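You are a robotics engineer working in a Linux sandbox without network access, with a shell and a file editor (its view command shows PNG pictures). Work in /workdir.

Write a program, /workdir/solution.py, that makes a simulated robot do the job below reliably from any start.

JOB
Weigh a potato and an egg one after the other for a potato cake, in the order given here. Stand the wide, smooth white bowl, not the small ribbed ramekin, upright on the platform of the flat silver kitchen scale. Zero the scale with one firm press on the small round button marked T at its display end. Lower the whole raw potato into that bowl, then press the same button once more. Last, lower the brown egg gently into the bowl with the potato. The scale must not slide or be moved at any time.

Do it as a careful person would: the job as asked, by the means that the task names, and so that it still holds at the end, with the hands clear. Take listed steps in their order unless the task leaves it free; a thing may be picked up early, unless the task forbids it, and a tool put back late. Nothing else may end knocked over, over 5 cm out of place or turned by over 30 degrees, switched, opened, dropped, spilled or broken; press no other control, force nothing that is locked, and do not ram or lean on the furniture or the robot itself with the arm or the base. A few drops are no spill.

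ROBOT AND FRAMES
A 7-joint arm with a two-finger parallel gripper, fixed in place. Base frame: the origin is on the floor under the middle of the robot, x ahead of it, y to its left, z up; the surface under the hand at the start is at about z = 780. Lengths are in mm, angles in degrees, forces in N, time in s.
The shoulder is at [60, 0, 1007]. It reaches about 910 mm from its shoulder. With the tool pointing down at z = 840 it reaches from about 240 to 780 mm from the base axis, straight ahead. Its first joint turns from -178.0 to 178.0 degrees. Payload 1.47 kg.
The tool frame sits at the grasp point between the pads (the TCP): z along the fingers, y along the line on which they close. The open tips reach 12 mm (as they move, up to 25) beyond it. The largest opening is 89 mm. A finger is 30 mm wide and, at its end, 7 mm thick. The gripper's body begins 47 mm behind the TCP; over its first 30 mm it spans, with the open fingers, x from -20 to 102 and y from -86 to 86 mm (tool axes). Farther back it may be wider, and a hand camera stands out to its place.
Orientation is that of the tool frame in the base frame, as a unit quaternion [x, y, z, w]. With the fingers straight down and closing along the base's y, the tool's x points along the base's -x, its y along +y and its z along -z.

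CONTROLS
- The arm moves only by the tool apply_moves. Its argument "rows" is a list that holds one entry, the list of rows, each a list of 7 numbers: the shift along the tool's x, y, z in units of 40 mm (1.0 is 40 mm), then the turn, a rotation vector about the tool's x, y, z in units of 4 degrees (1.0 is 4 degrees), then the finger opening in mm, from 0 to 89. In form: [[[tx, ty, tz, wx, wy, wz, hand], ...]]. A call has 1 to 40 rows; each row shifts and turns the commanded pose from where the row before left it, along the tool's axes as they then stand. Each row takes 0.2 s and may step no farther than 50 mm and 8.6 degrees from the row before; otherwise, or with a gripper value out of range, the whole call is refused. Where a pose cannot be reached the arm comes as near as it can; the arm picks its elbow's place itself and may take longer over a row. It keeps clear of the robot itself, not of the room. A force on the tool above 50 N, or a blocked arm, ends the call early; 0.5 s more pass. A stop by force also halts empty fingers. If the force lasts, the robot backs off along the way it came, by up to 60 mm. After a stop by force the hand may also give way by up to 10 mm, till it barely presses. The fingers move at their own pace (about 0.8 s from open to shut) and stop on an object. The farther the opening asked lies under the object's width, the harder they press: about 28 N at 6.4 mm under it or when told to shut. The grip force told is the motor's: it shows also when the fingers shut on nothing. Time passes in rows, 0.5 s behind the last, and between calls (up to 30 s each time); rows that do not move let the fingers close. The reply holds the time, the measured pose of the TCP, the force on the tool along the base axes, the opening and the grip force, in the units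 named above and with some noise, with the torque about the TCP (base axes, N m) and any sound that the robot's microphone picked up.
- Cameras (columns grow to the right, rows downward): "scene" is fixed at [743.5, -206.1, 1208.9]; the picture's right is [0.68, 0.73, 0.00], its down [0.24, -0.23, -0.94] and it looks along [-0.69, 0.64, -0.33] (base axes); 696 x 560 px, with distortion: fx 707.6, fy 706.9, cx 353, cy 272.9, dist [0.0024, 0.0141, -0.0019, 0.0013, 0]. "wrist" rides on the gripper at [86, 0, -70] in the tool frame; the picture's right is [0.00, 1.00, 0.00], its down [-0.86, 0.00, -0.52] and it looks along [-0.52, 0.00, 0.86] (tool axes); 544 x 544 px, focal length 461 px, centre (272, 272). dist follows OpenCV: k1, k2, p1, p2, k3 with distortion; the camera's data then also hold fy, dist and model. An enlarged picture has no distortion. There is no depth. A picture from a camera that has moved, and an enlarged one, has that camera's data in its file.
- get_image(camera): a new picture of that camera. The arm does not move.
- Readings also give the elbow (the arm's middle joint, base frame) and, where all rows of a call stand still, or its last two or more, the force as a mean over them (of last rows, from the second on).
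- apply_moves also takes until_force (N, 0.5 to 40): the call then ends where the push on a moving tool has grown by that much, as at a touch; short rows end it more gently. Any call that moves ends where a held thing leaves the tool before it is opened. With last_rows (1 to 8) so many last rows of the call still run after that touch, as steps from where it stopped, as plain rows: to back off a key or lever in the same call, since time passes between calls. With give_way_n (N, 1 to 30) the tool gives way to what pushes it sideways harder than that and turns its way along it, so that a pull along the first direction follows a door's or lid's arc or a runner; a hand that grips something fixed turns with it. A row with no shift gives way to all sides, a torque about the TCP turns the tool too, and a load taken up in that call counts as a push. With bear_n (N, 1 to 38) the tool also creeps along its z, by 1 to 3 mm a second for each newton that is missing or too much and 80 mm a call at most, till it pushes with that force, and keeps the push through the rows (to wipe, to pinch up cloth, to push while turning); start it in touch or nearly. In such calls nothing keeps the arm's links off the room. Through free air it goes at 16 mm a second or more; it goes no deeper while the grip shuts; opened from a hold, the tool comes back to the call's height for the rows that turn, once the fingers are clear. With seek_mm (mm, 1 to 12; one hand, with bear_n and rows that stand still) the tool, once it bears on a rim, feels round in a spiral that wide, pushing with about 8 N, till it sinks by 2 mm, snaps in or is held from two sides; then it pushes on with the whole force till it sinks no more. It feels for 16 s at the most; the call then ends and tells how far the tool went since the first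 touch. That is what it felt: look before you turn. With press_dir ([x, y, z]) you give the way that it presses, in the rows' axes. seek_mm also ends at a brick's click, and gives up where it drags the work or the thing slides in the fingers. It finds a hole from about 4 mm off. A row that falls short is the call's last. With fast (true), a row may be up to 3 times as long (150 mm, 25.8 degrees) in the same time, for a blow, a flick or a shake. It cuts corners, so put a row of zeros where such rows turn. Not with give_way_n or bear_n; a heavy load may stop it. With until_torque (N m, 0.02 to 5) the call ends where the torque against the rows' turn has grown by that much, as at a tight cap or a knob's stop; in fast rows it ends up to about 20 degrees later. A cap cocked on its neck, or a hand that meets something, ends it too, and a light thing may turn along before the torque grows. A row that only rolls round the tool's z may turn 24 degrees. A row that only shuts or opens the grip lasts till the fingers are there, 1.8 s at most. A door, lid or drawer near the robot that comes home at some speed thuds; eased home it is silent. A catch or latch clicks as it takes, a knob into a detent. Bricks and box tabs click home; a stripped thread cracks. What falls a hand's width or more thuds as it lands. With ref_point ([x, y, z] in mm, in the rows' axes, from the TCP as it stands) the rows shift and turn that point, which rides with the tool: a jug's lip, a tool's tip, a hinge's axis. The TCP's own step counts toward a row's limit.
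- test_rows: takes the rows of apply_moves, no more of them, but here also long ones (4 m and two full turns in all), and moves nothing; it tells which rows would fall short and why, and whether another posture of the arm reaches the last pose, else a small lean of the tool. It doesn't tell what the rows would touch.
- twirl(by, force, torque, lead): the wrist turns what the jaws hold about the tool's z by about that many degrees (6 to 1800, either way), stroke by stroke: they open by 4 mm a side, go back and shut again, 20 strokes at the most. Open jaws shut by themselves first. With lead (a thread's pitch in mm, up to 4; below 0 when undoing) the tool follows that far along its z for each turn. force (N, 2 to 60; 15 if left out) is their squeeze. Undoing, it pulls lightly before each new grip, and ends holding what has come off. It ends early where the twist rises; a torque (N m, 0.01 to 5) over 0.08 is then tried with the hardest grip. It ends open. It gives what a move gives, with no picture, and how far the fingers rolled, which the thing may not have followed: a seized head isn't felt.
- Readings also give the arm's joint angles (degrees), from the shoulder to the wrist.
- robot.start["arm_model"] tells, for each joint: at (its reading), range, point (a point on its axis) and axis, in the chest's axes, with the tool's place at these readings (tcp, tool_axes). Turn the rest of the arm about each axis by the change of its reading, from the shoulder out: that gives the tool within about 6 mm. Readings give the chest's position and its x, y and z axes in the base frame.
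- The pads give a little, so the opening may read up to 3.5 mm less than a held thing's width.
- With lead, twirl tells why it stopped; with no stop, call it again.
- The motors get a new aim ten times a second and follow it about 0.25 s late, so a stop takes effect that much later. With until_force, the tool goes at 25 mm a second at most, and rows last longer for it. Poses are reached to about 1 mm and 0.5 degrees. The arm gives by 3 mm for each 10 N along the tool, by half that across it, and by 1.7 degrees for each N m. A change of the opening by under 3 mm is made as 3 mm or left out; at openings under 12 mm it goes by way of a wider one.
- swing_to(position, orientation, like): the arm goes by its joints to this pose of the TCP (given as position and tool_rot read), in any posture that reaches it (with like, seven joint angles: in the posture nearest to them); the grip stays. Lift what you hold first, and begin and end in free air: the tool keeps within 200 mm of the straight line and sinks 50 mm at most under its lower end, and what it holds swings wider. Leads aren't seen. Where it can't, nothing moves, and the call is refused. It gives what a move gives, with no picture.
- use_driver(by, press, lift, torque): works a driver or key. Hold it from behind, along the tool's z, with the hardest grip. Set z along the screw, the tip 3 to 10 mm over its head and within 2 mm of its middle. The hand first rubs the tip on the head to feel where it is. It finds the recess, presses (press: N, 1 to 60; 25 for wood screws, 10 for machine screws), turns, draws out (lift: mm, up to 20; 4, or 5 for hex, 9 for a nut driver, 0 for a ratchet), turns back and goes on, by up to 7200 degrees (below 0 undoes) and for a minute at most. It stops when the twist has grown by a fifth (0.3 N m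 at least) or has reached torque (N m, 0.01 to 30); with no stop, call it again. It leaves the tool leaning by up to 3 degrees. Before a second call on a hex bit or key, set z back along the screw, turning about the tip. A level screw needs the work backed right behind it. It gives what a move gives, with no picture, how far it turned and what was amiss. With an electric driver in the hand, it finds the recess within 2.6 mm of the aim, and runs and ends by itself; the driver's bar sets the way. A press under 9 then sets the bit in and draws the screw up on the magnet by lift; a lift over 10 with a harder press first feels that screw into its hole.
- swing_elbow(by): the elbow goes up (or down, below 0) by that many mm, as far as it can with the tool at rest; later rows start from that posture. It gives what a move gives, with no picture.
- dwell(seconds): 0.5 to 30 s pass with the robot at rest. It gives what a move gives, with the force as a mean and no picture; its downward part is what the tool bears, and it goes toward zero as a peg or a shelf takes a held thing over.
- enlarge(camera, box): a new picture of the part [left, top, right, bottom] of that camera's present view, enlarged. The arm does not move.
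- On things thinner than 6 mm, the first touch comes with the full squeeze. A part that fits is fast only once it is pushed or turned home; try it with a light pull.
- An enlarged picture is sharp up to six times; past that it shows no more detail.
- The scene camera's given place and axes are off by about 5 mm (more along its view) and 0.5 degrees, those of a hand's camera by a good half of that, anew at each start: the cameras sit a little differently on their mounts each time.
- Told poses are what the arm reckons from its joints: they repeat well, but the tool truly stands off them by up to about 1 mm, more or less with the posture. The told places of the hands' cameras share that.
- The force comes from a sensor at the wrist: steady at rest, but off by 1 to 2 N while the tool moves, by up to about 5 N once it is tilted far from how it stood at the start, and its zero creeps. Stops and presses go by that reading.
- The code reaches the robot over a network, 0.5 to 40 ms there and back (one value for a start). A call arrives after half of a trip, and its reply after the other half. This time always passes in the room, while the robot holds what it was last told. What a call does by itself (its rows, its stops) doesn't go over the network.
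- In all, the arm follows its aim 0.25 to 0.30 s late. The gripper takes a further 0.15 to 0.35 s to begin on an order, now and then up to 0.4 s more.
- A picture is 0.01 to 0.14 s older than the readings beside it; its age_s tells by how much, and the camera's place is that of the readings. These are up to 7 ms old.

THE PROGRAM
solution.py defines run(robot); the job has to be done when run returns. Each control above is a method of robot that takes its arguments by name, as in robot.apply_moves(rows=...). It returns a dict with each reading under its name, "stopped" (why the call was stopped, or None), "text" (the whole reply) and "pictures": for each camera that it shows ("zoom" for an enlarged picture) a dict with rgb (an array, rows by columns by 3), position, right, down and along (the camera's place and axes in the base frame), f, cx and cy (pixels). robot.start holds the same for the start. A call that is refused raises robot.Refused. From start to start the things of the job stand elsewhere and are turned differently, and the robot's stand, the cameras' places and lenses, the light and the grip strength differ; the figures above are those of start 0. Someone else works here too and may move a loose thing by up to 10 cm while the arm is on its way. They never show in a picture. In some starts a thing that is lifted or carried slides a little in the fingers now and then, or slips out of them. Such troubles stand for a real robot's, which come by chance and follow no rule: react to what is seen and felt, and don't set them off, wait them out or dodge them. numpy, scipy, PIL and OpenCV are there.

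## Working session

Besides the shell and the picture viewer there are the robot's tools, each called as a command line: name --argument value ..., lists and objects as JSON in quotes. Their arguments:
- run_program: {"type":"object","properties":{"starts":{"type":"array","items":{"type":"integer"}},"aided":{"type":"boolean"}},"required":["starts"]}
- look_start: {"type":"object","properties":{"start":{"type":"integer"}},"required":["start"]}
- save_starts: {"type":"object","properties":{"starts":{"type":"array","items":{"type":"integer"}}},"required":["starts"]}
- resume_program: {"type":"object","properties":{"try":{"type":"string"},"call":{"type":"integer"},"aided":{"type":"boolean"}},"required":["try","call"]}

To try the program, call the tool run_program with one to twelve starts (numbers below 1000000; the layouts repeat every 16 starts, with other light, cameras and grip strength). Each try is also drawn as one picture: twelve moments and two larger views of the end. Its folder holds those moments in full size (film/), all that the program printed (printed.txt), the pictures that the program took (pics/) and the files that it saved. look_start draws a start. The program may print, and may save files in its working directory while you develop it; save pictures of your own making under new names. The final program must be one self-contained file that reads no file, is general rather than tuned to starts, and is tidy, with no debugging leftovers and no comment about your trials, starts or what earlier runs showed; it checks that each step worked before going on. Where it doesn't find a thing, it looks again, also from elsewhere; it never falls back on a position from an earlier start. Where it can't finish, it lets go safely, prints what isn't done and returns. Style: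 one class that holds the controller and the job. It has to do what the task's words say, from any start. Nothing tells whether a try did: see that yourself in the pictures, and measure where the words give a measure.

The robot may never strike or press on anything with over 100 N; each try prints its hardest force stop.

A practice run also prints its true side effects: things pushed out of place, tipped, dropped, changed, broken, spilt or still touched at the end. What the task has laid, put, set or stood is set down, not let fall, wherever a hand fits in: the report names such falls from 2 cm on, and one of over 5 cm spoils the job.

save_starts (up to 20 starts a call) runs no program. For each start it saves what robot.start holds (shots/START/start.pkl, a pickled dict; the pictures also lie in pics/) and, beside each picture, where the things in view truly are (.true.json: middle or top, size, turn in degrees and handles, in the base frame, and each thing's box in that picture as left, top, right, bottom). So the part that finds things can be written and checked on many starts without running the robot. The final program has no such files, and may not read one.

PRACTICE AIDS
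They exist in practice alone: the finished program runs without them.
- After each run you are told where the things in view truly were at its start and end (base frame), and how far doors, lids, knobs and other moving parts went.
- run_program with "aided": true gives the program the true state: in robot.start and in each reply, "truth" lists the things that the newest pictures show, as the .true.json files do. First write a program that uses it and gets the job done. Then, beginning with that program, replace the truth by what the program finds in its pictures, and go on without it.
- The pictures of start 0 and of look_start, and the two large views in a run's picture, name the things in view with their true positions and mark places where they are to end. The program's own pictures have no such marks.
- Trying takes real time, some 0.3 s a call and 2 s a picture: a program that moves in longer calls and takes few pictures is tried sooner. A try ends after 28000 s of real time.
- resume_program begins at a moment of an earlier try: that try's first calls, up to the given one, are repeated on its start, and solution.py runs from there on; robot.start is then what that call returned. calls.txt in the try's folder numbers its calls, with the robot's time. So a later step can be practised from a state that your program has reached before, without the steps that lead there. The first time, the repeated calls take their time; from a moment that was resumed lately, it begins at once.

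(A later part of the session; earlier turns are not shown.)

View /workdir/runs/011_start103/film.png

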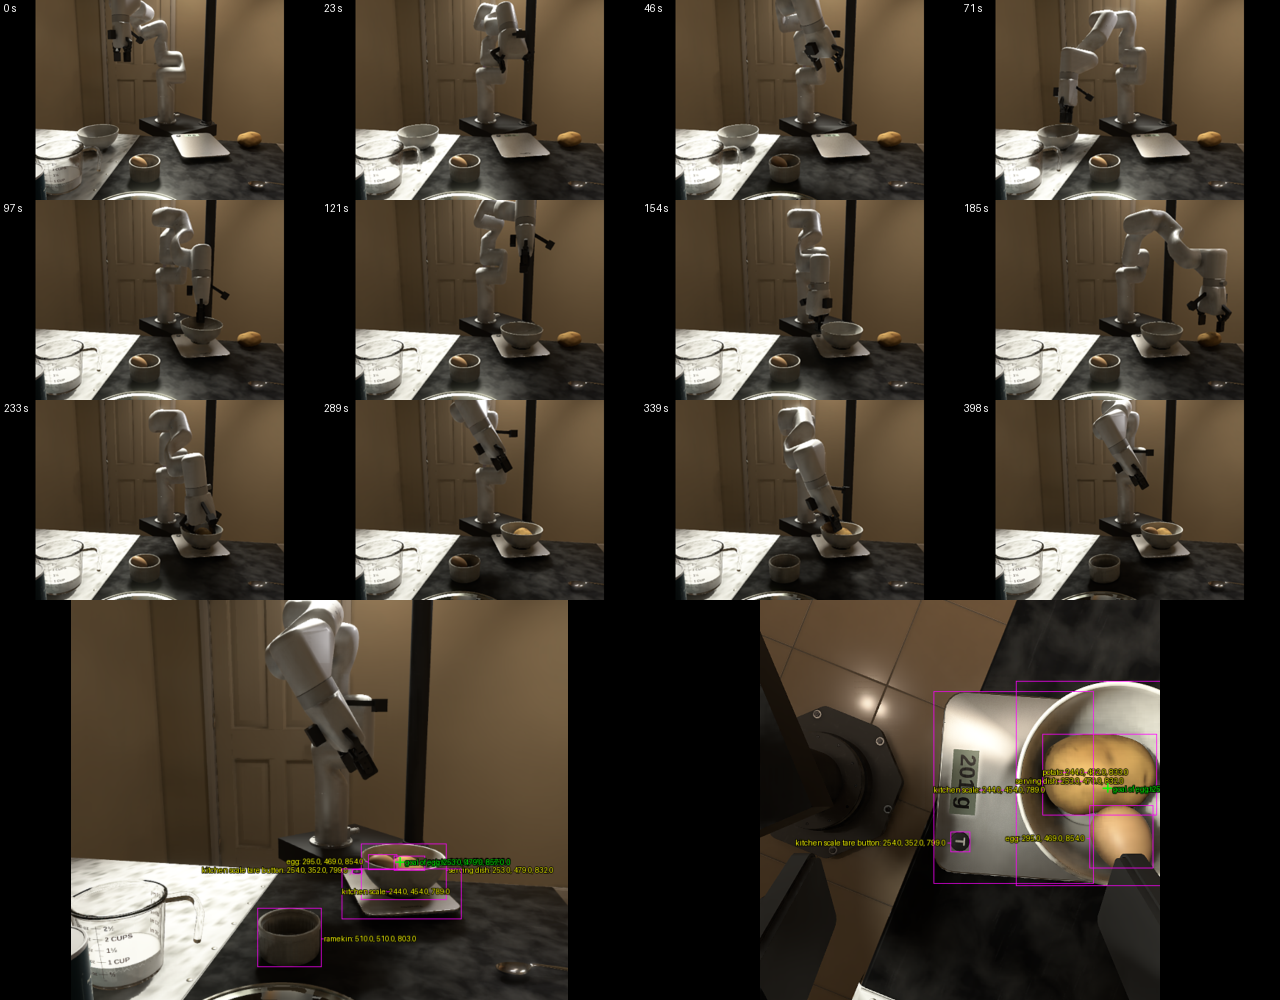

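```bash
cd /workdir && cat dev/head.py && cat dev/job.py
```

```text
"""Weigh a potato and an egg, one after the other, in a bowl on a kitchen scale.

Lengths are in mm, angles in degrees and forces in N, all in the base frame.
"""
from itertools import chain, islice, product
from types import SimpleNamespace

import cv2
import numpy as np
from scipy import fft, ndimage, optimize
from scipy.spatial.transform import Rotation

# The room and the things.
TABLE = 780.0
PLATFORM = TABLE + 18.0
BUTTON_TOP = PLATFORM + 3.0
SCALE_SIZE, SCALE_CORNER = (168.0, 218.0), 18.0
DISPLAY_SIZE = (60.0, 24.0)
DISPLAY_AT, BUTTON_AT, PAN_AT = (0.0, -86.5), (55.0, -86.5), (0.0, 17.5)   # in the scale's axes
BUTTON_RADIUS = 9.0
BOWL_RADIUS, BOWL_HEIGHT, BOWL_FLOOR = 74.5, 67.0, 8.0
RAMEKIN_RADIUS, RAMEKIN_INSIDE, RAMEKIN_HEIGHT, RAMEKIN_FLOOR = 44.5, 39.5, 45.0, 8.0

# Bounds of each food's outline from above, half its height at rest, and how far over the bowl's floor
# it comes to lie. Then for its grasp: how much wider the fingers open, the room they like beside
# them, how far under its middle their tips go, and how far under its width they are told to close.
FOOD = {
    "potato": SimpleNamespace(length=(72, 108), width=(48, 80), half_height=26.5, propped=0.0,
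                              slack=18.0, margin=6.0, depth=10.0, squeeze=9.0),
    "egg": SimpleNamespace(length=(39, 66), width=(35, 50), half_height=24.0, propped=22.0,
                           slack=5.5, margin=0.3, depth=10.0, squeeze=4.5),
}

# The robot.
SHOULDER = np.array([60.0, 0.0, 1007.0])
WRIST_BEHIND, WRIST_ASIDE = 247.0, 76.0   # from the TCP to the wrist's middle
ARM_SPAN = (220.0, 638.0)                 # from the shoulder to the wrist's middle
CAMERA_AT = np.array([86.0, 0.0, -70.0])
CAMERA_SLANT = 31.1
WIDE_OPEN = 89.0
UP = np.array([0.0, 0.0, 1.0])
TOOL_DOWN = Rotation.from_quat([0, 1, 0, 0])

# The job.
BOWL_SPOT = (PAN_AT[0] - 3.0, PAN_AT[1] + 5.0)   # leaves the hand room at the button
TRAVEL_HEIGHT = TABLE + 155.0
SWING_HEIGHT = TABLE + 300.0
VIEW_DISTANCE = {"scale": 380.0, "bowl": 330.0, "potato": 270.0, "egg": 235.0}
LEAST_SCORE = {"scale": 0.48, "bowl": 0.55, "potato": 0.3, "egg": 0.3}
ATTEMPTS = 7


class Weighing:
    """Moves the arm, keeps track of the things on the table, and does the job's steps."""

    def __init__(self, robot):
        self.robot = robot
        self.now = robot.start
        self.grip = WIDE_OPEN
        self.mount = np.zeros(6)
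        self.things = {}
        self.snags = []
        self.missed_at = None
        self.first_bearing = bearing(self.position)

    # ------------------------------------------------------------ controller

    @property
    def position(self):
        return np.array(self.now["position"], float)

    @property
    def rotation(self):
        return Rotation.from_quat(self.now["tool_rot"])

    @property
    def elbow_twist(self):
        """How far the elbow has wandered out of the upright plane through shoulder and wrist."""
        return abs(self.now["joint angles"][2])

    def rows_to(self, position, rotation, pace, spin):
        """Rows along a straight line, turning the way round that the last joint allows."""
        ends = ((self.position, self.rotation), (position, rotation))
        yaws = [bearing(p) - 180 - wrist_roll(p, yaw_of(r)) for p, r in ends]
        leans = [turn(UP, -yaw) * r for yaw, (_, r) in zip(yaws, ends)]
        tipping = (leans[0].inv() * leans[1]).as_rotvec(degrees=True)
        way, swivel = position - self.position, yaws[1] - yaws[0]
        count = int(np.ceil(max(1, np.linalg.norm(way) / pace, (abs(swivel) + np.linalg.norm(tipping)) / spin)))
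        path = [turn(UP, yaws[0] + swivel * t) * leans[0] * turn(tipping, t) for t in np.linspace(0, 1, count + 1)]
        return [[*(a.inv().apply(way / count) / 40).tolist(),
                 *((a.inv() * b).as_rotvec(degrees=True) / 4).tolist(), float(self.grip)]
                for a, b in zip(path, path[1:])]

    def move(self, position, rotation=None, pace=45.0, spin=8.4, **stops):
        """Go straight to a pose at pace mm and spin degrees a row; False if something stopped it."""
        rows = self.rows_to(position, self.rotation if rotation is None else rotation, pace, spin)
        for first in range(0, len(rows), 40):
            self.now = self.robot.apply_moves(rows=[rows[first:first + 40]], **stops)
            if self.now["stopped"]:
                return False
        return True

    def shift(self, way, **how):
        return self.move(self.position + way, **how)

    def rest(self, seconds=0.5):
        """Let the arm settle; gives the mean force on the tool."""
        self.now = self.robot.dwell(seconds=seconds)
        return np.array(self.now.get("mean force", self.now["contact_force"]))

    def settle_at(self, position, rotation):
        """Take out what a longer move left over; False if the arm can't get there."""
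        for _ in range(3):
            self.rest()
            if np.linalg.norm(position - self.position) < 0.7:
                break
            self.move(position, rotation, pace=15, spin=4)
        return np.linalg.norm(position - self.position) < 3 and angle_between(self.rotation, rotation) < 3

        self.grip = float(np.clip(opening, 0, WIDE_OPEN))
        self.now = self.robot.apply_moves(rows=[[[0, 0, 0, 0, 0, 0, self.grip]]])

    def holding(self):
        return self.now["opening"] > self.grip + 1.2 and self.now["finger_force"] > 2.5

    def rise(self):
        if self.position[2] < TRAVEL_HEIGHT - 3:
            self.move(at_height(self.position, TRAVEL_HEIGHT), pace=25)

    def swing_round(self, position, rotation):
        """Turn the empty hand by the joints, high over the table, and bring the elbow back on top."""
        here, there = (at_height(SHOULDER + 450 * heading(bearing(point)), SWING_HEIGHT)
                       for point in (self.position, position))
        upright = np.array([bearing(there), -10, 0, 120, 0, 60, wrist_roll(there, yaw_of(rotation))])
        self.move(here)
        try:
            self.now = self.robot.swing_to(position=there.tolist(), orientation=rotation.as_quat().tolist(),
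                                           like=upright.tolist())
        except self.robot.Refused:
            self.move(there, rotation)

    def travel(self, position, rotation, opening=WIDE_OPEN):
        """Take the empty hand to a pose, over everything on the table."""
        self.rise()
        self.grip = opening
        if self.elbow_twist > 40 or angle_between(self.rotation, rotation) > 60:
            self.swing_round(position, rotation)
        self.move(at_height(position, max(position[2], TRAVEL_HEIGHT)), rotation)
        if position[2] < TRAVEL_HEIGHT:
            self.move(position, rotation, pace=5, until_force=4)

    def set_down(self, height, weight):
        """Lower the held thing, expected to land with the TCP at height, till it is borne."""
        hanging, start = self.rest(0.8), self.position
        self.move(at_height(start, height - 4), pace=0.9, until_force=1.5 + weight / 2)
        for _ in range(30):
            push = self.rest() - hanging
            if not self.holding():
                return False
            sideways = np.hypot(*push[:2])
            if sideways > max(0.5, 0.35 * push[2]) and apart(self.position, start) < 8:
                self.shift(at_height(0.6 * push / sideways, 0))
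            elif push[2] > weight + 0.2:
                return True
            else:
                self.shift(-0.7 * UP)
        return push[2] > weight / 2

    def let_go(self, slack):
        self.set_grip(self.now["opening"] + slack)
        self.rest()
        self.shift(self.rotation.apply([0, 0, -40]), pace=5)
        self.rise()

    # ------------------------------------------------------------ looking

    def picture(self):
        self.rest()
        picture = remounted(self.robot.get_image(camera="wrist")["pictures"]["wrist"], self.mount)
        return dict(picture, free=unhidden(picture, self.position, self.rotation, self.now["opening"]))

    def look_at(self, point, distance, side=0.0):
        """A picture with the point in its middle, from as nearly above it as the arm can manage."""
        for pitch, swivel in product((CAMERA_SLANT, 20, 10, 0, 42), (side, side / 2, 0, 90)):
            rotation = tool(bearing(point) - 180 + swivel, pitch)
            gaze = (rotation * turn([0, 1, 0], -CAMERA_SLANT)).apply(UP)
            position = point - distance * gaze - rotation.apply(CAMERA_AT)
            if reachable(position, rotation):
                self.travel(position, rotation)
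                return self.picture()
        raise RuntimeError("a place that has to be looked at is out of reach")

    def in_bowl(self, point):
        return "bowl" in self.things and apart(point, self.things["bowl"].at) < BOWL_RADIUS - 10

    def resting_height(self, name, point):
        """How high the bowl's rim or a food's middle would be, were it at this point."""
        ground = TABLE
        if name in FOOD and self.in_bowl(point):
            ground = self.things["bowl"].at[2] - BOWL_HEIGHT + BOWL_FLOOR + FOOD[name].propped
        elif name == "egg" and "ramekin" in self.things and apart(point, self.things["ramekin"].at) < 30:
            ground = TABLE + RAMEKIN_FLOOR
        elif "scale" in self.things and gap_to("scale", self.things["scale"], at_height(point, TABLE)[None]) < 0:
            ground = PLATFORM
        return ground + (BOWL_HEIGHT if name == "bowl" else FOOD[name].half_height)

    def detect(self, name, picture, near, within):
        """The thing as this picture shows it within that distance of near, or None."""
        if name == "scale":
            found = find_scale(picture, near, within)
        else:
            for _ in range(2):
                level = at_height(near, self.resting_height(name, near))
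                found = (find_bowl(picture, level, within) if name == "bowl"
                         else find_food(picture, name, level, within))
                if found is None:
                    return None
                near, within = found.at, 25
                if name == "egg":
                    self.note_ramekin(picture, near)
        return found if found.score > LEAST_SCORE[name] and apart(found.at, SHOULDER) < 820 else None

    def note_ramekin(self, picture, near):
        ramekin = match_outline(picture, RAMEKIN_OUTLINE, at_height(near, TABLE + RAMEKIN_HEIGHT), 90, 0.8)
        if ramekin.score > 0.45:
            self.things["ramekin"] = ramekin

    def overviews(self):
        """Pictures from high up, fanning out from where the hand began; then from other places."""
        for radius, shift, side in ((470, 0, 0), (600, 17, 40), (380, -17, -40)):
            for offset in (0, -35, 35, -70, 70, -105, 105):
                direction = self.first_bearing + offset + shift
                if -30 < direction < 125:
                    spot = at_height(SHOULDER + radius * heading(direction), TABLE)
                    yield spot, self.look_at(spot, 490, side)

    def survey(self):
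        """Note roughly where everything is."""
        for spot, picture in islice(self.overviews(), 5):
            for name in LEAST_SCORE:
                found = self.detect(name, picture, spot, 330)
                if found and (name not in self.things or found.score > self.things[name].score):
                    self.things[name] = found
            if all(name in self.things for name in LEAST_SCORE):
                return

    def leads(self, name):
        """Places where the thing may be: where it was, near there, then anywhere."""
        if name in self.things:
            last = self.things[name].at
            yield last
            views = chain(((last, self.look_at(last, 440, side)) for side in (0, 70)), self.overviews())
        else:
            views = self.overviews()
        for spot, picture in views:
            found = self.detect(name, picture, spot, 330)
            if found:
                yield found.at

    def locate(self, name):
        """Find the thing and measure it in a close, centred view; gives it and that picture."""
        for lead in self.leads(name):
            misses = 0
            for _ in range(4):
                picture = self.look_at(lead, VIEW_DISTANCE[name], 70 * misses)
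                found = self.detect(name, picture, lead, 130)
                if found and apart(found.at, lead) < 30:
                    self.things[name] = found
                    return found, picture
                lead, misses = (found.at, misses) if found else (lead, misses + 1)
                if misses > 1:
                    break
        raise RuntimeError(f"the {name} is nowhere to be seen")

    def calibrate(self):
        """Work out how the hand camera sits on its mount, by seeing the display from all round."""
        scale, _ = self.locate("scale")
        sightings = []
        for distance, side, spot in ((380, 0, PAN_AT), (240, -120, DISPLAY_AT), (240, 0, (0, -40)),
                                     (240, 120, DISPLAY_AT)):
            picture = self.look_at(on_scale(scale, spot, PLATFORM), distance, side)
            panel = find_panel(picture, scale)
            if panel.score > 0.5:
                sightings.append((picture, project(picture, on_scale(panel, DISPLAY_AT, PLATFORM))))
        if len(sightings) < 3:
            return

        def misfit(mount):
            places = np.array([on_plane(remounted(p, mount), pixel, PLATFORM) for p, pixel in sightings])
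            return np.append((places - places.mean(0)) / 0.5, mount / [3, 3, 3, 0.3, 0.3, 0.3])

        fit = optimize.least_squares(misfit, np.zeros(6))
        if fit.cost < 25:
            self.mount = self.mount + fit.x

    def readings(self):
        """How many digits the scale shows, seen from one place after another. Keeps its place exact."""
        for number, aim in enumerate(((15, -86), (-50, -120), (70, -130), (0, -40), (15, -150), (15, -86))):
            scale = self.things["scale"]
            picture = self.look_at(on_scale(scale, aim, PLATFORM), 260)
            panel = find_panel(picture, scale)
            if panel.score > 0.55:
                self.things["scale"] = panel
                digits = digits_shown(picture, panel)
                if digits:
                    yield digits
            elif number == 2:
                self.locate("scale")
        raise RuntimeError("the scale's display can't be read")

    def shows_zero(self):
        return any(digits == 1 for digits in islice(self.readings(), 2))

    def shows_weight(self):
        return any(digits > 1 for digits in islice(self.readings(), 2))

    # ------------------------------------------------------------ planning

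    def gaps(self, points, ignoring=()):
        """How far each point keeps off the table and the known things."""
        return np.min([points[..., 2] - TABLE] + [gap_to(name, thing, points)
                                                  for name, thing in self.things.items()
                                                  if name not in ignoring], 0)

    def room(self, position, rotation, opening, ignoring=()):
        return self.gaps(position + rotation.apply(hand_points(opening)), ignoring).min()

    @staticmethod
    def cheapest(options, purpose):
        """The option of least cost, out of tuples that begin with their cost."""
        if not options:
            raise RuntimeError(f"the arm has no way to {purpose}")
        return min(options, key=lambda option: option[0])[1:]

    def snagged(self, thing, rotation):
        """How often the hand was stopped on its way down to the thing, turned about like this."""
        return sum(apart(thing.at, at) < 10 and angle_between(rotation, earlier) < 60
                   for at, earlier in self.snags)

    def plan_bowl_grasp(self, bowl, goal):
        """A pinch across the rim, leaning with the wall, that also serves at the goal."""
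        options = []
        toward_robot = angle_of(2 * SHOULDER - bowl.at - goal)
        for swivel, facing in product(range(-180, 180, 10), (90, -90)):
            side = toward_robot + swivel
            rotation = turn(heading(side + 90), 17) * tool(side + facing)
            offset = (BOWL_RADIUS - 2.5) * heading(side) - 2 * UP
            ends = (bowl.at + offset, goal + offset)
            if all(reachable(end + lift * UP, rotation) for end in ends for lift in (0, 70)):
                room = min(self.room(end, rotation, 40, ["bowl"]) for end in ends)
                roll = max(abs(wrist_roll(end, side + facing)) for end in ends)
                cost = abs(swivel) + 0.3 * roll - 8 * min(room, 20) + 100 * self.snagged(bowl, rotation)
                options.append((cost, ends[0], rotation))
        return self.cheapest(options, "take the bowl")

    def plan_food_grasp(self, name, food):
        """A grasp across the food's narrow side, as central as the things around it allow.

        The camera side of the hand is kept toward the scale, over ground that is known.
        """
        kind, options = FOOD[name], []
        nudges = np.array(list(product(np.arange(-13, 13.1, 1.0), (-1, 0, 1), (-4, -2, 0))), float)
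        inward = heading(angle_of(self.things["scale"].at - food.at))
        for swivel, flip, lean in product(range(-42, 43, 6), (0, 180), (0, 12, 24)):
            width = np.hypot(food.width * np.cos(np.radians(swivel)), food.length * np.sin(np.radians(swivel)))
            opening = min(width + kind.slack, WIDE_OPEN)
            rotation = turn(heading(bearing(food.at) - 90), lean) * tool(food.yaw + swivel + flip)
            middle = food.at + rotation.apply([0, 0, kind.depth - tip_reach(width)])
            if opening < width + 5 or not all(reachable(middle + lift * UP, rotation) for lift in (0, 100)):
                continue
            places = middle + rotation.apply(nudges)
            hand = rotation.apply(np.concatenate([hand_points(opening), hand_points(width)]))
            room = self.gaps(places[:, None] + hand, [name]).min(1)
            cost = (np.abs(nudges) @ [0.5, 2.5, 0.6] - 5 * np.minimum(room, kind.margin)
                    + 0.2 * abs(swivel) + 0.2 * lean - rotation.apply([1, 0, 0]) @ inward
                    + 8 * self.snagged(food, rotation))
            options.append((cost.min(), places[cost.argmin()], rotation, opening, width))
        return self.cheapest(options, f"take the {name}")

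    def plan_potato_place(self, potato, position, rotation):
        """Lay the potato to one side of the bowl's floor, which leaves the egg the other side."""
        bowl, options = self.things["bowl"], []
        floor = bowl.at - (BOWL_HEIGHT - BOWL_FLOOR - FOOD["potato"].half_height) * UP
        away = bowl.at - self.things["egg"].at if "egg" in self.things else heading(bearing(bowl.at) + 90)
        for side, swivel, flip, roll, aside in product((90, -90), (0, -35, 35), (90, -90), (0, 5, 10), range(0, 15, 2)):
            side += bearing(bowl.at) + swivel
            change = turn(heading(side - 90), roll) * turn(UP, side + flip - potato.yaw)
            place = floor + aside * heading(side) + change.apply(position - potato.at)
            if all(reachable(place + lift * UP, change * rotation) for lift in (0, 90)):
                room = self.room(place, change * rotation, potato.width + 5, ["potato"])
                cost = (0.05 * abs(swivel) + 0.3 * change.magnitude() - 4 * min(room, 1.5)
                        - aside - 0.4 * roll - np.sign(away @ heading(side)))
                options.append((cost, place, change * rotation))
        return self.cheapest(options, "put the potato into the bowl")

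    def plan_egg_place(self, egg, position, rotation):
        """The lowest place beside the potato that the egg and the fingers can both get down to."""
        bowl, options = self.things["bowl"], []
        levels = bowl.at[2] + np.arange(-38.0, 30.0)
        for side, flip, tip in product(range(0, 360, 15), (0, 180), (0, 12, 24)):
            change = turn(heading(side + 90), tip) * turn(UP, side + flip - yaw_of(rotation))
            hold = change.apply(position - egg.at)
            if not all(reachable(bowl.at + hold + lift * UP, change * rotation) for lift in (0, 60)):
                continue
            hand = hold + (change * rotation).apply(hand_points(egg.width + 3))
            hand = hand[hand[:, 2] < 55]
            for out in range(30, 50, 3):
                middles = at_height(bowl.at + out * heading(side), 0) + levels[:, None] * UP
                fits = np.minimum(self.gaps(middles, ["egg"]) - 22,
                                  self.gaps(middles[:, None] + hand, ["egg"]).min(1)) > 0
                if fits.any():
                    middle = middles[fits.argmax()]
                    options.append((middle[2] + 0.1 * tip, middle + hold, change * rotation))
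        return self.cheapest(options, "put the egg into the bowl")

    def bowl_route(self, start, goal):
        """Waypoints that take the low-carried bowl around the egg's ramekin and the potato."""
        route, way = [], at_height(goal - start, 0)
        for name in FOOD:
            if name in self.things and np.linalg.norm(way) > 50:
                other = self.things[name].at
                share = (other - start) @ way / (way @ way)
                beside = at_height(start + share * way - other, 0)
                if 0.1 < share < 0.9 and np.linalg.norm(beside) < 150:
                    route.append((share, other + 150 * heading(angle_of(beside))))
        return [point for _, point in sorted(route, key=lambda stop: stop[0])] + [goal]

    # ------------------------------------------------------------ handling

    def take(self, name, position, rotation, opening, closed):
        """Come down on the thing, grip it and lift it a little; gives its weight, or None.

        Where it is tight, the fingertips pass the narrowest place on its roomier side.
        """
        thing, along = self.things[name], rotation.apply(UP)
        entry = max((position + rotation.apply([*aside, -16]) for aside in product((0, -5, 5), (0, -1.5, 1.5))),
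                    key=lambda place: min(self.room(place, rotation, opening, [name]), 5))
        hover = entry - (18 if name == "bowl" else 30) * along
        self.travel(hover, rotation, opening)
        if not self.now["stopped"] and self.settle_at(hover, rotation):
            if not self.still_there(name, thing):
                return None
            empty = self.rest()
            if self.move(entry, rotation, pace=1.5, until_force=3):
                self.move(position, rotation, pace=1.5, until_force=3)
            self.rest()
        if (position - self.position) @ along > 5:
            self.snags.append((thing.at, rotation))
            self.shift(-30 * along, pace=8)
            return None
        self.set_grip(closed)
        self.rest()
        if self.holding():
            self.shift(15 * UP, pace=3)
        weight = empty[2] - self.rest(0.8)[2]
        if self.holding():
            return max(weight, 0.3)
        self.set_grip(opening)
        return None

    def still_there(self, name, thing):
        """A last look from just above the grasp. A thing found twice at one place is trusted to be there."""
        picture = self.picture()
        if name == "bowl":
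            found = match_outline(picture, BOWL_OUTLINE, thing.at, 25, 1.0)
            found = found if found.score > 0.12 else None
        else:
            found = find_food(picture, name, thing.at, 30)
        self.seen = found
        if found and apart(found.at, thing.at) < 13:
            return True
        found_again = self.missed_at is not None and apart(self.missed_at, thing.at) < 5
        self.missed_at = thing.at
        return found_again

    def carry(self, position, rotation=None, pace=14.0):
        """Move the held thing; False if it has left the fingers."""
        if not self.move(position, rotation, pace=pace, spin=6):
            self.rest(1.0)
            if self.holding():
                raise RuntimeError("the hand met something on its way")
        if self.elbow_twist > 25:
            self.now = self.robot.swing_elbow(by=300)
        return self.holding()

    def move_bowl(self, bowl, goal):
        position, rotation = self.plan_bowl_grasp(bowl, goal)
        weight = self.take("bowl", position, rotation, 40, 0)
        if weight is None:
            return
        offset = position - bowl.at
        height = goal[2] + offset[2] + 27
        route = [bowl.at] + self.bowl_route(bowl.at, goal)
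        if all(self.carry(at_height(point + offset, height), rotation, pace=10) for point in route):
            self.settle_at(at_height(goal + offset, height), rotation)
            if not self.set_down(goal[2] + offset[2], weight) and self.holding():
                raise RuntimeError("the bowl doesn't come to stand on the scale")
        bowl.at = at_height(self.position - offset, bowl.at[2])
        self.let_go(24)

    def move_food(self, name, food):
        """Take the food to the bowl and lower it in; False if the fingers never had it."""
        position, rotation, opening, width = self.plan_food_grasp(name, food)
        plan_place = self.plan_potato_place if name == "potato" else self.plan_egg_place
        place, facing = plan_place(food, position, rotation)
        weight = self.take(name, position, rotation, opening, width - FOOD[name].squeeze)
        if weight is None:
            return False
        height = self.things["bowl"].at[2] + FOOD[name].half_height + 22 + position[2] - food.at[2]
        above, borne = at_height(place, height), False
        if (self.carry(at_height(position, height), rotation) and self.carry(above, facing)
                and self.settle_at(above, facing) and self.carry(place + 25 * UP, facing, pace=6)):
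            borne = self.set_down(place[2], weight)
        if self.holding() and not borne:
            raise RuntimeError(f"the {name} doesn't come to rest in the bowl")
        food.at = at_height(self.position, self.resting_height(name, self.position))
        food.yaw += yaw_of(self.rotation) - yaw_of(rotation)
        self.let_go(7)
        return True

    def press_button(self, force):
        """One press with the shut fingertips, straight down, the hand turned clear of the bowl."""
        button, options = on_scale(self.things["scale"], BUTTON_AT, BUTTON_TOP), []
        for yaw, aside in product(range(0, 360, 5), (-4, 0, 4)):
            position = button + aside * heading(yaw) + tip_reach(0) * UP
            if reachable(position, tool(yaw)):
                room = self.room(position - 3 * UP, tool(yaw), 0, ["scale"])
                options.append((0.5 * abs(aside) - min(room, 20), position, tool(yaw)))
        position, rotation = self.cheapest(options, "reach the button")
        self.travel(position + 50 * UP, rotation, 0)
        self.move(position + 6 * UP, rotation, pace=5, until_force=4)
        if self.now["stopped"] or not self.settle_at(position + 6 * UP, rotation):
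            return
        down, up = [0, 0, 0.5 / 40, 0, 0, 0, 0], [0, 0, -5 / 40, 0, 0, 0, 0]
        rows = [down] * int(22 + 0.7 * force) + [up] * 4
        self.now = self.robot.apply_moves(rows=[rows], until_force=force, last_rows=4)

    # ------------------------------------------------------------ the job

    def stand_bowl(self):
        self.survey()
        self.calibrate()
        for _ in range(ATTEMPTS):
            goal = on_scale(self.locate("scale")[0], BOWL_SPOT, PLATFORM + BOWL_HEIGHT)
            bowl, _ = self.locate("bowl")
            if apart(bowl.at, goal) < 12 and self.shows_weight():
                return
            self.move_bowl(bowl, goal)
        raise RuntimeError("the bowl doesn't stand on the scale's platform")

    def zero_scale(self):
        for force in (6, 6, 12, 20):
            self.press_button(force)
            if self.shows_zero():
                return
        raise RuntimeError("the scale doesn't go to zero")

    def weighed(self, name):
        """Whether the zeroed scale shows a weight again, and the food isn't seen beside the bowl."""
        bowl, picture = self.locate("bowl")
        food = self.detect(name, picture, bowl.at, 160)
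        if food:
            self.things[name] = food
        return (food is None or self.in_bowl(food.at)) and self.shows_weight()

    def add(self, name):
        for _ in range(ATTEMPTS):
            food, _ = self.locate(name)
            if (self.in_bowl(food.at) or self.move_food(name, food)) and self.weighed(name):
                return
        raise RuntimeError(f"the {name} isn't in the bowl")

    def give_up(self):
        """Put down whatever is held where it is, and draw the hand back."""
        if self.holding():
            self.move(at_height(self.position, TABLE + 20), pace=2, until_force=2.5)
            self.let_go(12)
        self.rise()

    def run(self):
        steps = [("stand the bowl on the scale", self.stand_bowl),
                 ("zero the scale", self.zero_scale),
                 ("lower the potato into the bowl", lambda: self.add("potato")),
                 ("zero the scale again", self.zero_scale),
                 ("lower the egg into the bowl", lambda: self.add("egg"))]
        for number, (_, step) in enumerate(steps):
            try:
                step()
            except (RuntimeError, self.robot.Refused) as trouble:
                self.give_up()
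                print(f"Stopped: {trouble}. Not done: {'; '.join(name for name, _ in steps[number:])}.")
                return
        self.shift(60 * UP)
        print("Done: the potato and the egg are weighed and lie in the bowl on the scale.")


def run(robot):
    Weighing(robot).run()
```

```bash
cd /workdir && cat dev/vision.py
```

```text
# ---------------------------------------------------------------- geometry

def heading(angle):
    return np.array([np.cos(np.radians(angle)), np.sin(np.radians(angle)), 0.0])


def angle_of(vector):
    return np.degrees(np.arctan2(vector[1], vector[0]))


def bearing(point):
    return angle_of(np.asarray(point)[:2] - SHOULDER[:2])


def apart(a, b):
    """Distance of two points, seen from above."""
    return float(np.hypot(a[0] - b[0], a[1] - b[1]))


def at_height(point, z):
    return np.array([point[0], point[1], z], float)


def turn(axis, angle):
    return Rotation.from_rotvec(np.radians(angle) * np.asarray(axis, float))


def tool(yaw, pitch=0.0):
    """Fingers down, the hand camera facing along yaw; pitch tips its gaze toward the vertical."""
    return turn(UP, yaw) * TOOL_DOWN * turn([0, 1, 0], pitch)


def yaw_of(rotation):
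    quat = (rotation * TOOL_DOWN.inv()).as_quat()
    return np.degrees(2 * np.arctan2(quat[2], quat[3]))


def angle_between(a, b):
    return np.degrees((a.inv() * b).magnitude())


def wrist_roll(point, yaw):
    """About what the last joint reads with the tool at this point and yaw."""
    return (bearing(point) - yaw) % 360 - 180


def reachable(position, rotation):
    """Whether the arm takes this pose with some room left in its joints."""
    along, outward = rotation.apply(UP), heading(bearing(position))
    across = outward - along * (outward @ along)
    wrist = position - WRIST_BEHIND * along - WRIST_ASIDE * across / np.linalg.norm(across)
    return (ARM_SPAN[0] < np.linalg.norm(wrist - SHOULDER) < ARM_SPAN[1]
            and abs(wrist_roll(position, yaw_of(rotation))) < 150)


def tip_reach(opening):
    """How far the fingertips stand beyond the TCP."""
    return float(np.interp(opening, [0, 25, 45, 66, 89], [23.5, 24.0, 22.5, 19.0, 12.0]))


def on_scale(scale, spot, z):
    return at_height(scale.at + spot[0] * heading(scale.yaw) + spot[1] * heading(scale.yaw + 90), z)


# ---------------------------------------------------------------- room for the hand

def hand_points(opening):
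    """Points on the fingers, their links, the gripper's body and the camera, in tool axes."""
    finger = [(x, y, back) for x in (-15, -7, 0, 7, 15) for y in (0, 7) for back in (0, 6, 12, 20, 30, 40)]
    finger += [(x, y, back) for x in (-8, 0, 8)
               for y, back in ((13, 9), (13, 16), (13, 26), (19, 43), (27, 50), (35, 57), (43, 63), (50, 70))]
    points = [(x, opening / 2 + y, tip_reach(opening) - back) for x, y, back in finger]
    points += [(x, y, -44) for x in (-24, 0, 24) for y in (0, 25, 50)]
    points += [(-55, 15, -84), (78, 15, -77), (100, 15, -64), (116, 15, -84)]
    return np.concatenate([points, np.multiply(points, [1, -1, 1])])


def solid(core, profile):
    """All that lies under a profile of (distance from a level core rectangle, height)."""
    out, height = np.mgrid[0:160:0.5, -100:100:0.5]
    inside = height < np.interp(out, *np.transpose(profile), right=-np.inf)
    field = ndimage.distance_transform_edt(~inside) - ndimage.distance_transform_edt(inside)
    return SimpleNamespace(core=core, distance=0.5 * field)


def dome(radius, height):
    return [(radius * np.sin(a), height * np.cos(a)) for a in np.linspace(0, np.pi / 2, 20)]


SOLIDS = {
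    "scale": solid(np.divide(SCALE_SIZE, 2) - SCALE_CORNER, [(0, 0), (SCALE_CORNER, 0)]),
    "bowl": solid((0, 0), [(0, -59), (34, -59), (46, -47.5), (55.5, -38), (61.5, -28), (66, -18),
                           (69, -8), (70.5, 1), (75, 1)]),
    "ramekin": solid((0, 0), [(0, -37), (36, -37), (38, -32), (38.5, -8), (39.5, 1), (55, 1)]),
    "potato": solid((14, 0), dome(33, 27)),
    "egg": solid((5, 0), dome(22, 25)),
}


def gap_to(name, thing, points):
    """How far each point keeps off that thing; below zero it is inside or under it."""
    offset = points - thing.at
    out = np.hypot(*(np.maximum(np.abs(offset @ heading(thing.yaw + 90 * axis)) - half, 0)
                     for axis, half in enumerate(SOLIDS[name].core)))
    return ndimage.map_coordinates(SOLIDS[name].distance, [2 * out, 2 * (offset[..., 2] + 100)],
                                   order=1, mode="nearest")


# ---------------------------------------------------------------- pictures

def project(picture, points):
    offset = np.asarray(points, float) - picture["position"]
    depth = np.maximum(offset @ picture["along"], 1e-3)
    return np.stack([picture["cx"] + picture["f"] * (offset @ picture["right"]) / depth,
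                     picture["cy"] + picture["f"] * (offset @ picture["down"]) / depth], -1)


def sight_line(picture, pixel):
    return (picture["along"] + picture["right"] * (pixel[0] - picture["cx"]) / picture["f"]
            + picture["down"] * (pixel[1] - picture["cy"]) / picture["f"])


def on_plane(picture, pixel, z):
    line = sight_line(picture, pixel)
    return picture["position"] + line * (z - picture["position"][2]) / line[2]


def remounted(picture, mount):
    """The picture with its camera shifted (mm) and turned (degrees) by mount, in its own axes."""
    axes = np.array([picture["right"], picture["down"], picture["along"]])
    right, down, along = Rotation.from_rotvec(mount[3:] @ axes, degrees=True).apply(axes)
    return dict(picture, position=picture["position"] + mount[:3] @ axes, right=right, down=down, along=along)


def unhidden(picture, position, rotation, opening):
    """The pixels that the fingers leave free."""
    free = np.ones(picture["rgb"].shape[:2], np.uint8)
    for side in (-1, 1):
        corners = [(x, side * (opening / 2 + y), z) for x in (-18, 18)
                   for y, z in ((-3, tip_reach(opening) + 3), (12, tip_reach(opening) + 3),
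                                (-3, -35), (35, -35))]
        pixels = np.clip(project(picture, position + rotation.apply(corners)), -1e4, 1e4)
        cv2.fillConvexPoly(free, cv2.convexHull(pixels.astype(np.int32)), 0)
    return free


def plan_view(picture, centre, half, step, yaw=0.0):
    """The level square around centre as seen from straight above: colours, and where they hold.

    Columns run along yaw, rows along yaw + 90, step mm apart.
    """
    count = int(half / step)
    ticks = np.arange(-count, count + 1) * step
    points = centre + ticks[None, :, None] * heading(yaw) + ticks[:, None, None] * heading(yaw + 90)
    pixels = project(picture, points).astype(np.float32)
    shrink = step * picture["f"] / np.linalg.norm(centre - picture["position"])
    rgb = cv2.GaussianBlur(picture["rgb"].astype(np.float32), (0, 0), max(0.6, 0.5 * shrink))
    colours = cv2.remap(rgb, pixels, None, cv2.INTER_LINEAR, borderMode=cv2.BORDER_REPLICATE)
    return colours, cv2.remap(picture["free"], pixels, None, cv2.INTER_NEAREST) > 0


# ---------------------------------------------------------------- things of a known outline

def rounded_box(size, corner, centre=(0.0, 0.0)):
    """Points around a rounded rectangle and their normals, as complex numbers."""
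    normals = np.exp(1j * np.linspace(0, 2 * np.pi, 720, endpoint=False) + 1e-3j)
    path = (np.sign(normals.real) * (size[0] / 2 - corner)
            + 1j * np.sign(normals.imag) * (size[1] / 2 - corner) + corner * normals)
    path = np.append(path, path[0])
    length = np.append(0, np.cumsum(np.abs(np.diff(path))))
    points = np.interp(np.linspace(0, length[-1], 720, endpoint=False), length, path)
    tangents = np.roll(points, -1) - np.roll(points, 1)
    return points + complex(*centre), -1j * tangents / np.abs(tangents)


def ring(radius, centre=(0.0, 0.0)):
    return rounded_box((2 * radius, 2 * radius), radius, centre)


BOWL_OUTLINE = [(ring(BOWL_RADIUS - 0.5), 1.0)]
RAMEKIN_OUTLINE = [(ring(RAMEKIN_RADIUS), 0.5), (ring(RAMEKIN_INSIDE), 0.5)]
BUTTON_OUTLINE = [(ring(BUTTON_RADIUS), 1.0)]
PANEL_OUTLINE = [(rounded_box(DISPLAY_SIZE, 0.5, DISPLAY_AT), 0.7), (ring(BUTTON_RADIUS, BUTTON_AT), 0.3)]
SCALE_OUTLINE = [(rounded_box(SCALE_SIZE, SCALE_CORNER), 0.6)] + [(p, 0.4 * w) for p, w in PANEL_OUTLINE]


def edge_field(colours, valid):
    """Edge directions as doubled angles, of length 1 for any clear edge and 0 for none."""
    tone = np.sqrt(colours + 8)
    gradient = cv2.Sobel(tone, -1, 1, 0, scale=1 / 8) + 1j * cv2.Sobel(tone, -1, 0, 1, scale=1 / 8)
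    field = (gradient ** 2).mean(2) / ((np.abs(gradient) ** 2).mean(2) + 0.1 ** 2)
    return (field * ndimage.binary_erosion(valid, iterations=2)).astype(np.complex64)


def peak_shift(before, peak, after):
    return 0.5 * (before - after) / min(before - 2 * peak + after, -1e-9)


def match_outline(picture, outline, centre, within, step, yaws=(0.0,)):
    """Where near centre, and at which yaw, a level outline best follows the picture's edges."""
    extent = max(np.abs(points).max() for (points, _), _ in outline)
    field = edge_field(*plan_view(picture, centre, within + extent + 4 * step, step))
    size, middle, span = fft.next_fast_len(len(field)), len(field) // 2, int(within / step) + 1
    spectrum = fft.fft2(field, (size, size))
    window = slice(middle - span, middle + span + 1)
    best = None
    for yaw in yaws:
        spin = np.exp(1j * np.radians(yaw))
        kernel = np.zeros((size, size), np.complex64)
        for (points, normals), weight in outline:
            cells = points * spin / step
            for dx, dy in ((0, 0), (0, 1), (1, 0), (1, 1)):
                col, row = np.floor(cells.real).astype(int) + dx, np.floor(cells.imag).astype(int) + dy
                share = (1 - np.abs(cells.real - col)) * (1 - np.abs(cells.imag - row))
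                np.add.at(kernel, (row, col), share * weight * (normals * spin) ** 2 / len(points))
        scores = fft.ifft2(spectrum * np.conj(fft.fft2(kernel))).real[window, window]
        row, col = np.add(np.unravel_index(scores[1:-1, 1:-1].argmax(), (2 * span - 1,) * 2), 1)
        if best is None or scores[row, col] > best.score:
            shift = np.clip([peak_shift(*scores[row, col - 1:col + 2]),
                             peak_shift(*scores[row - 1:row + 2, col])], -1, 1)
            offset = (np.array([col, row]) - span + shift) * step
            best = SimpleNamespace(at=centre + [*offset, 0], yaw=yaw, score=float(scores[row, col]))
    return best


def find_scale(picture, near, within):
    rough = match_outline(picture, SCALE_OUTLINE, at_height(near, PLATFORM), within, 3.5, range(0, 360, 3))
    yaws = np.add.outer([rough.yaw, rough.yaw + 180], np.arange(-3, 3.1, 0.75)).ravel()
    return match_outline(picture, SCALE_OUTLINE, rough.at, 8, 1.5, yaws)


def find_panel(picture, scale):
    """The scale once more, from its display and button alone, where it is thought to be."""
    return match_outline(picture, PANEL_OUTLINE, scale.at, 12, 0.7, scale.yaw + np.arange(-2, 2.1, 0.5))


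def digits_shown(picture, scale):
    """How many digits the display shows, from the width of its centred text; None if unreadable."""
    step = 0.4
    colours, valid = plan_view(picture, on_scale(scale, DISPLAY_AT, PLATFORM), 28, step, scale.yaw)
    middle = len(valid) // 2
    band = slice(middle - int(4 / step), middle + int(7 / step))
    grey = colours[band].mean(2)
    blank = ndimage.grey_closing(grey, size=(1, int(6 / step)))
    inked = (np.flatnonzero((grey < 0.9 * blank).mean(0) > 0.35) - middle) * step
    if not valid[band].all() or len(inked) < 10 or abs(inked[0] + inked[-1]) > 5:
        return None
    return 1 + max(0, round((inked[-1] - inked[0] - 29) / 10.5))


def find_bowl(picture, near, within):
    """The wide white bowl, by its rim at the height of near."""
    rough = match_outline(picture, BOWL_OUTLINE, near, within, 2.5)
    bowl = match_outline(picture, BOWL_OUTLINE, rough.at, 5, 1.0)
    bowl.score = rough.score
    return bowl


# ---------------------------------------------------------------- food

def food_outlines(colours, valid, step, kind):
    """Closed patches of a warm colour and a likely size, cut out at many levels."""
    red, green, blue = np.moveaxis(colours, -1, 0)
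    warmth, redness = (red - blue) / (red + blue + 20), (red - green) / (red + green + 20)
    disc = cv2.getStructuringElement(cv2.MORPH_ELLIPSE, (int(22 / step) | 1,) * 2)
    least, most = (np.pi / 4 * length * width / step ** 2 for length, width in zip(kind.length, kind.width))
    masks = [warmth > level for level in np.arange(0.04, 0.6, 0.03)]
    masks += [redness > level for level in np.arange(0.05, 0.26, 0.015)]
    masks += [red - blue > level for level in 10 * 1.25 ** np.arange(12)]
    for mask in masks:
        solid = ndimage.binary_fill_holes(mask & valid).astype(np.uint8)
        solid = cv2.morphologyEx(solid, cv2.MORPH_OPEN, disc)
        for contour in cv2.findContours(solid, cv2.RETR_EXTERNAL, cv2.CHAIN_APPROX_NONE)[0]:
            if least < cv2.contourArea(contour) < 1.3 * most:
                yield contour


def find_food(picture, name, near, within):
    """The best oval of that food's size and colour whose middle is as high as near, or None."""
    kind = FOOD[name]
    step = 2.0 if within > 150 else 1.0 if within > 40 else 0.5
    colours, valid = plan_view(picture, near, within + 0.7 * kind.length[1], step)
    red, green, blue = np.moveaxis(colours, -1, 0)
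    tints = np.array([red - blue, 2 * (red - green)]) / np.sqrt(red + blue + 20)
    best = None
    for contour in food_outlines(colours, valid, step, kind):
        moments = cv2.moments(contour)
        middle = np.array([moments["m10"], moments["m01"]]) / moments["m00"]
        at = near + [*((middle - len(valid) // 2) * step), 0]
        spread = np.array([[moments["mu20"], moments["mu11"]],
                           [moments["mu11"], moments["mu02"]]]) * 4 / moments["m00"]
        rim = contour[:, 0] - middle
        misfit = np.std(np.sqrt(np.einsum("ni,ij,nj->n", rim, np.linalg.inv(spread), rim)))
        slant = (at - picture["position"])[:2] / (picture["position"][2] - at[2])
        shape = spread * step ** 2 - kind.half_height ** 2 * np.outer(slant, slant)
        squares, axes = np.linalg.eigh(shape)
        width, length = 2 * np.sqrt(np.maximum(squares, 0)) + step
        if not (kind.length[0] < length < kind.length[1] and kind.width[0] < width < kind.width[1]
                and misfit < 0.07 and apart(at, near) < within):
            continue
        outward = rim / np.linalg.norm(rim, axis=1, keepdims=True) * max(2.5, 3 / step)
        inner, outer = (np.array([ndimage.map_coordinates(tint, (middle + rim + side * outward).T[::-1],
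                                                          order=1, mode="nearest") for tint in tints])
                        for side in (-1, 1))
        seen = ndimage.map_coordinates(valid, (middle + rim + outward).T[::-1], order=0)
        contrast = np.sort((inner - outer).max(0) * seen)
        score = contrast[:len(contrast) * 2 // 3].mean() / max(np.median(inner[0]), 3.0) * (1 - 5 * misfit)
        if best is None or score > best.score:
            best = SimpleNamespace(at=at, yaw=angle_of(axes[:, 1]), length=length, width=width,
                                   score=float(score))
    return best
```

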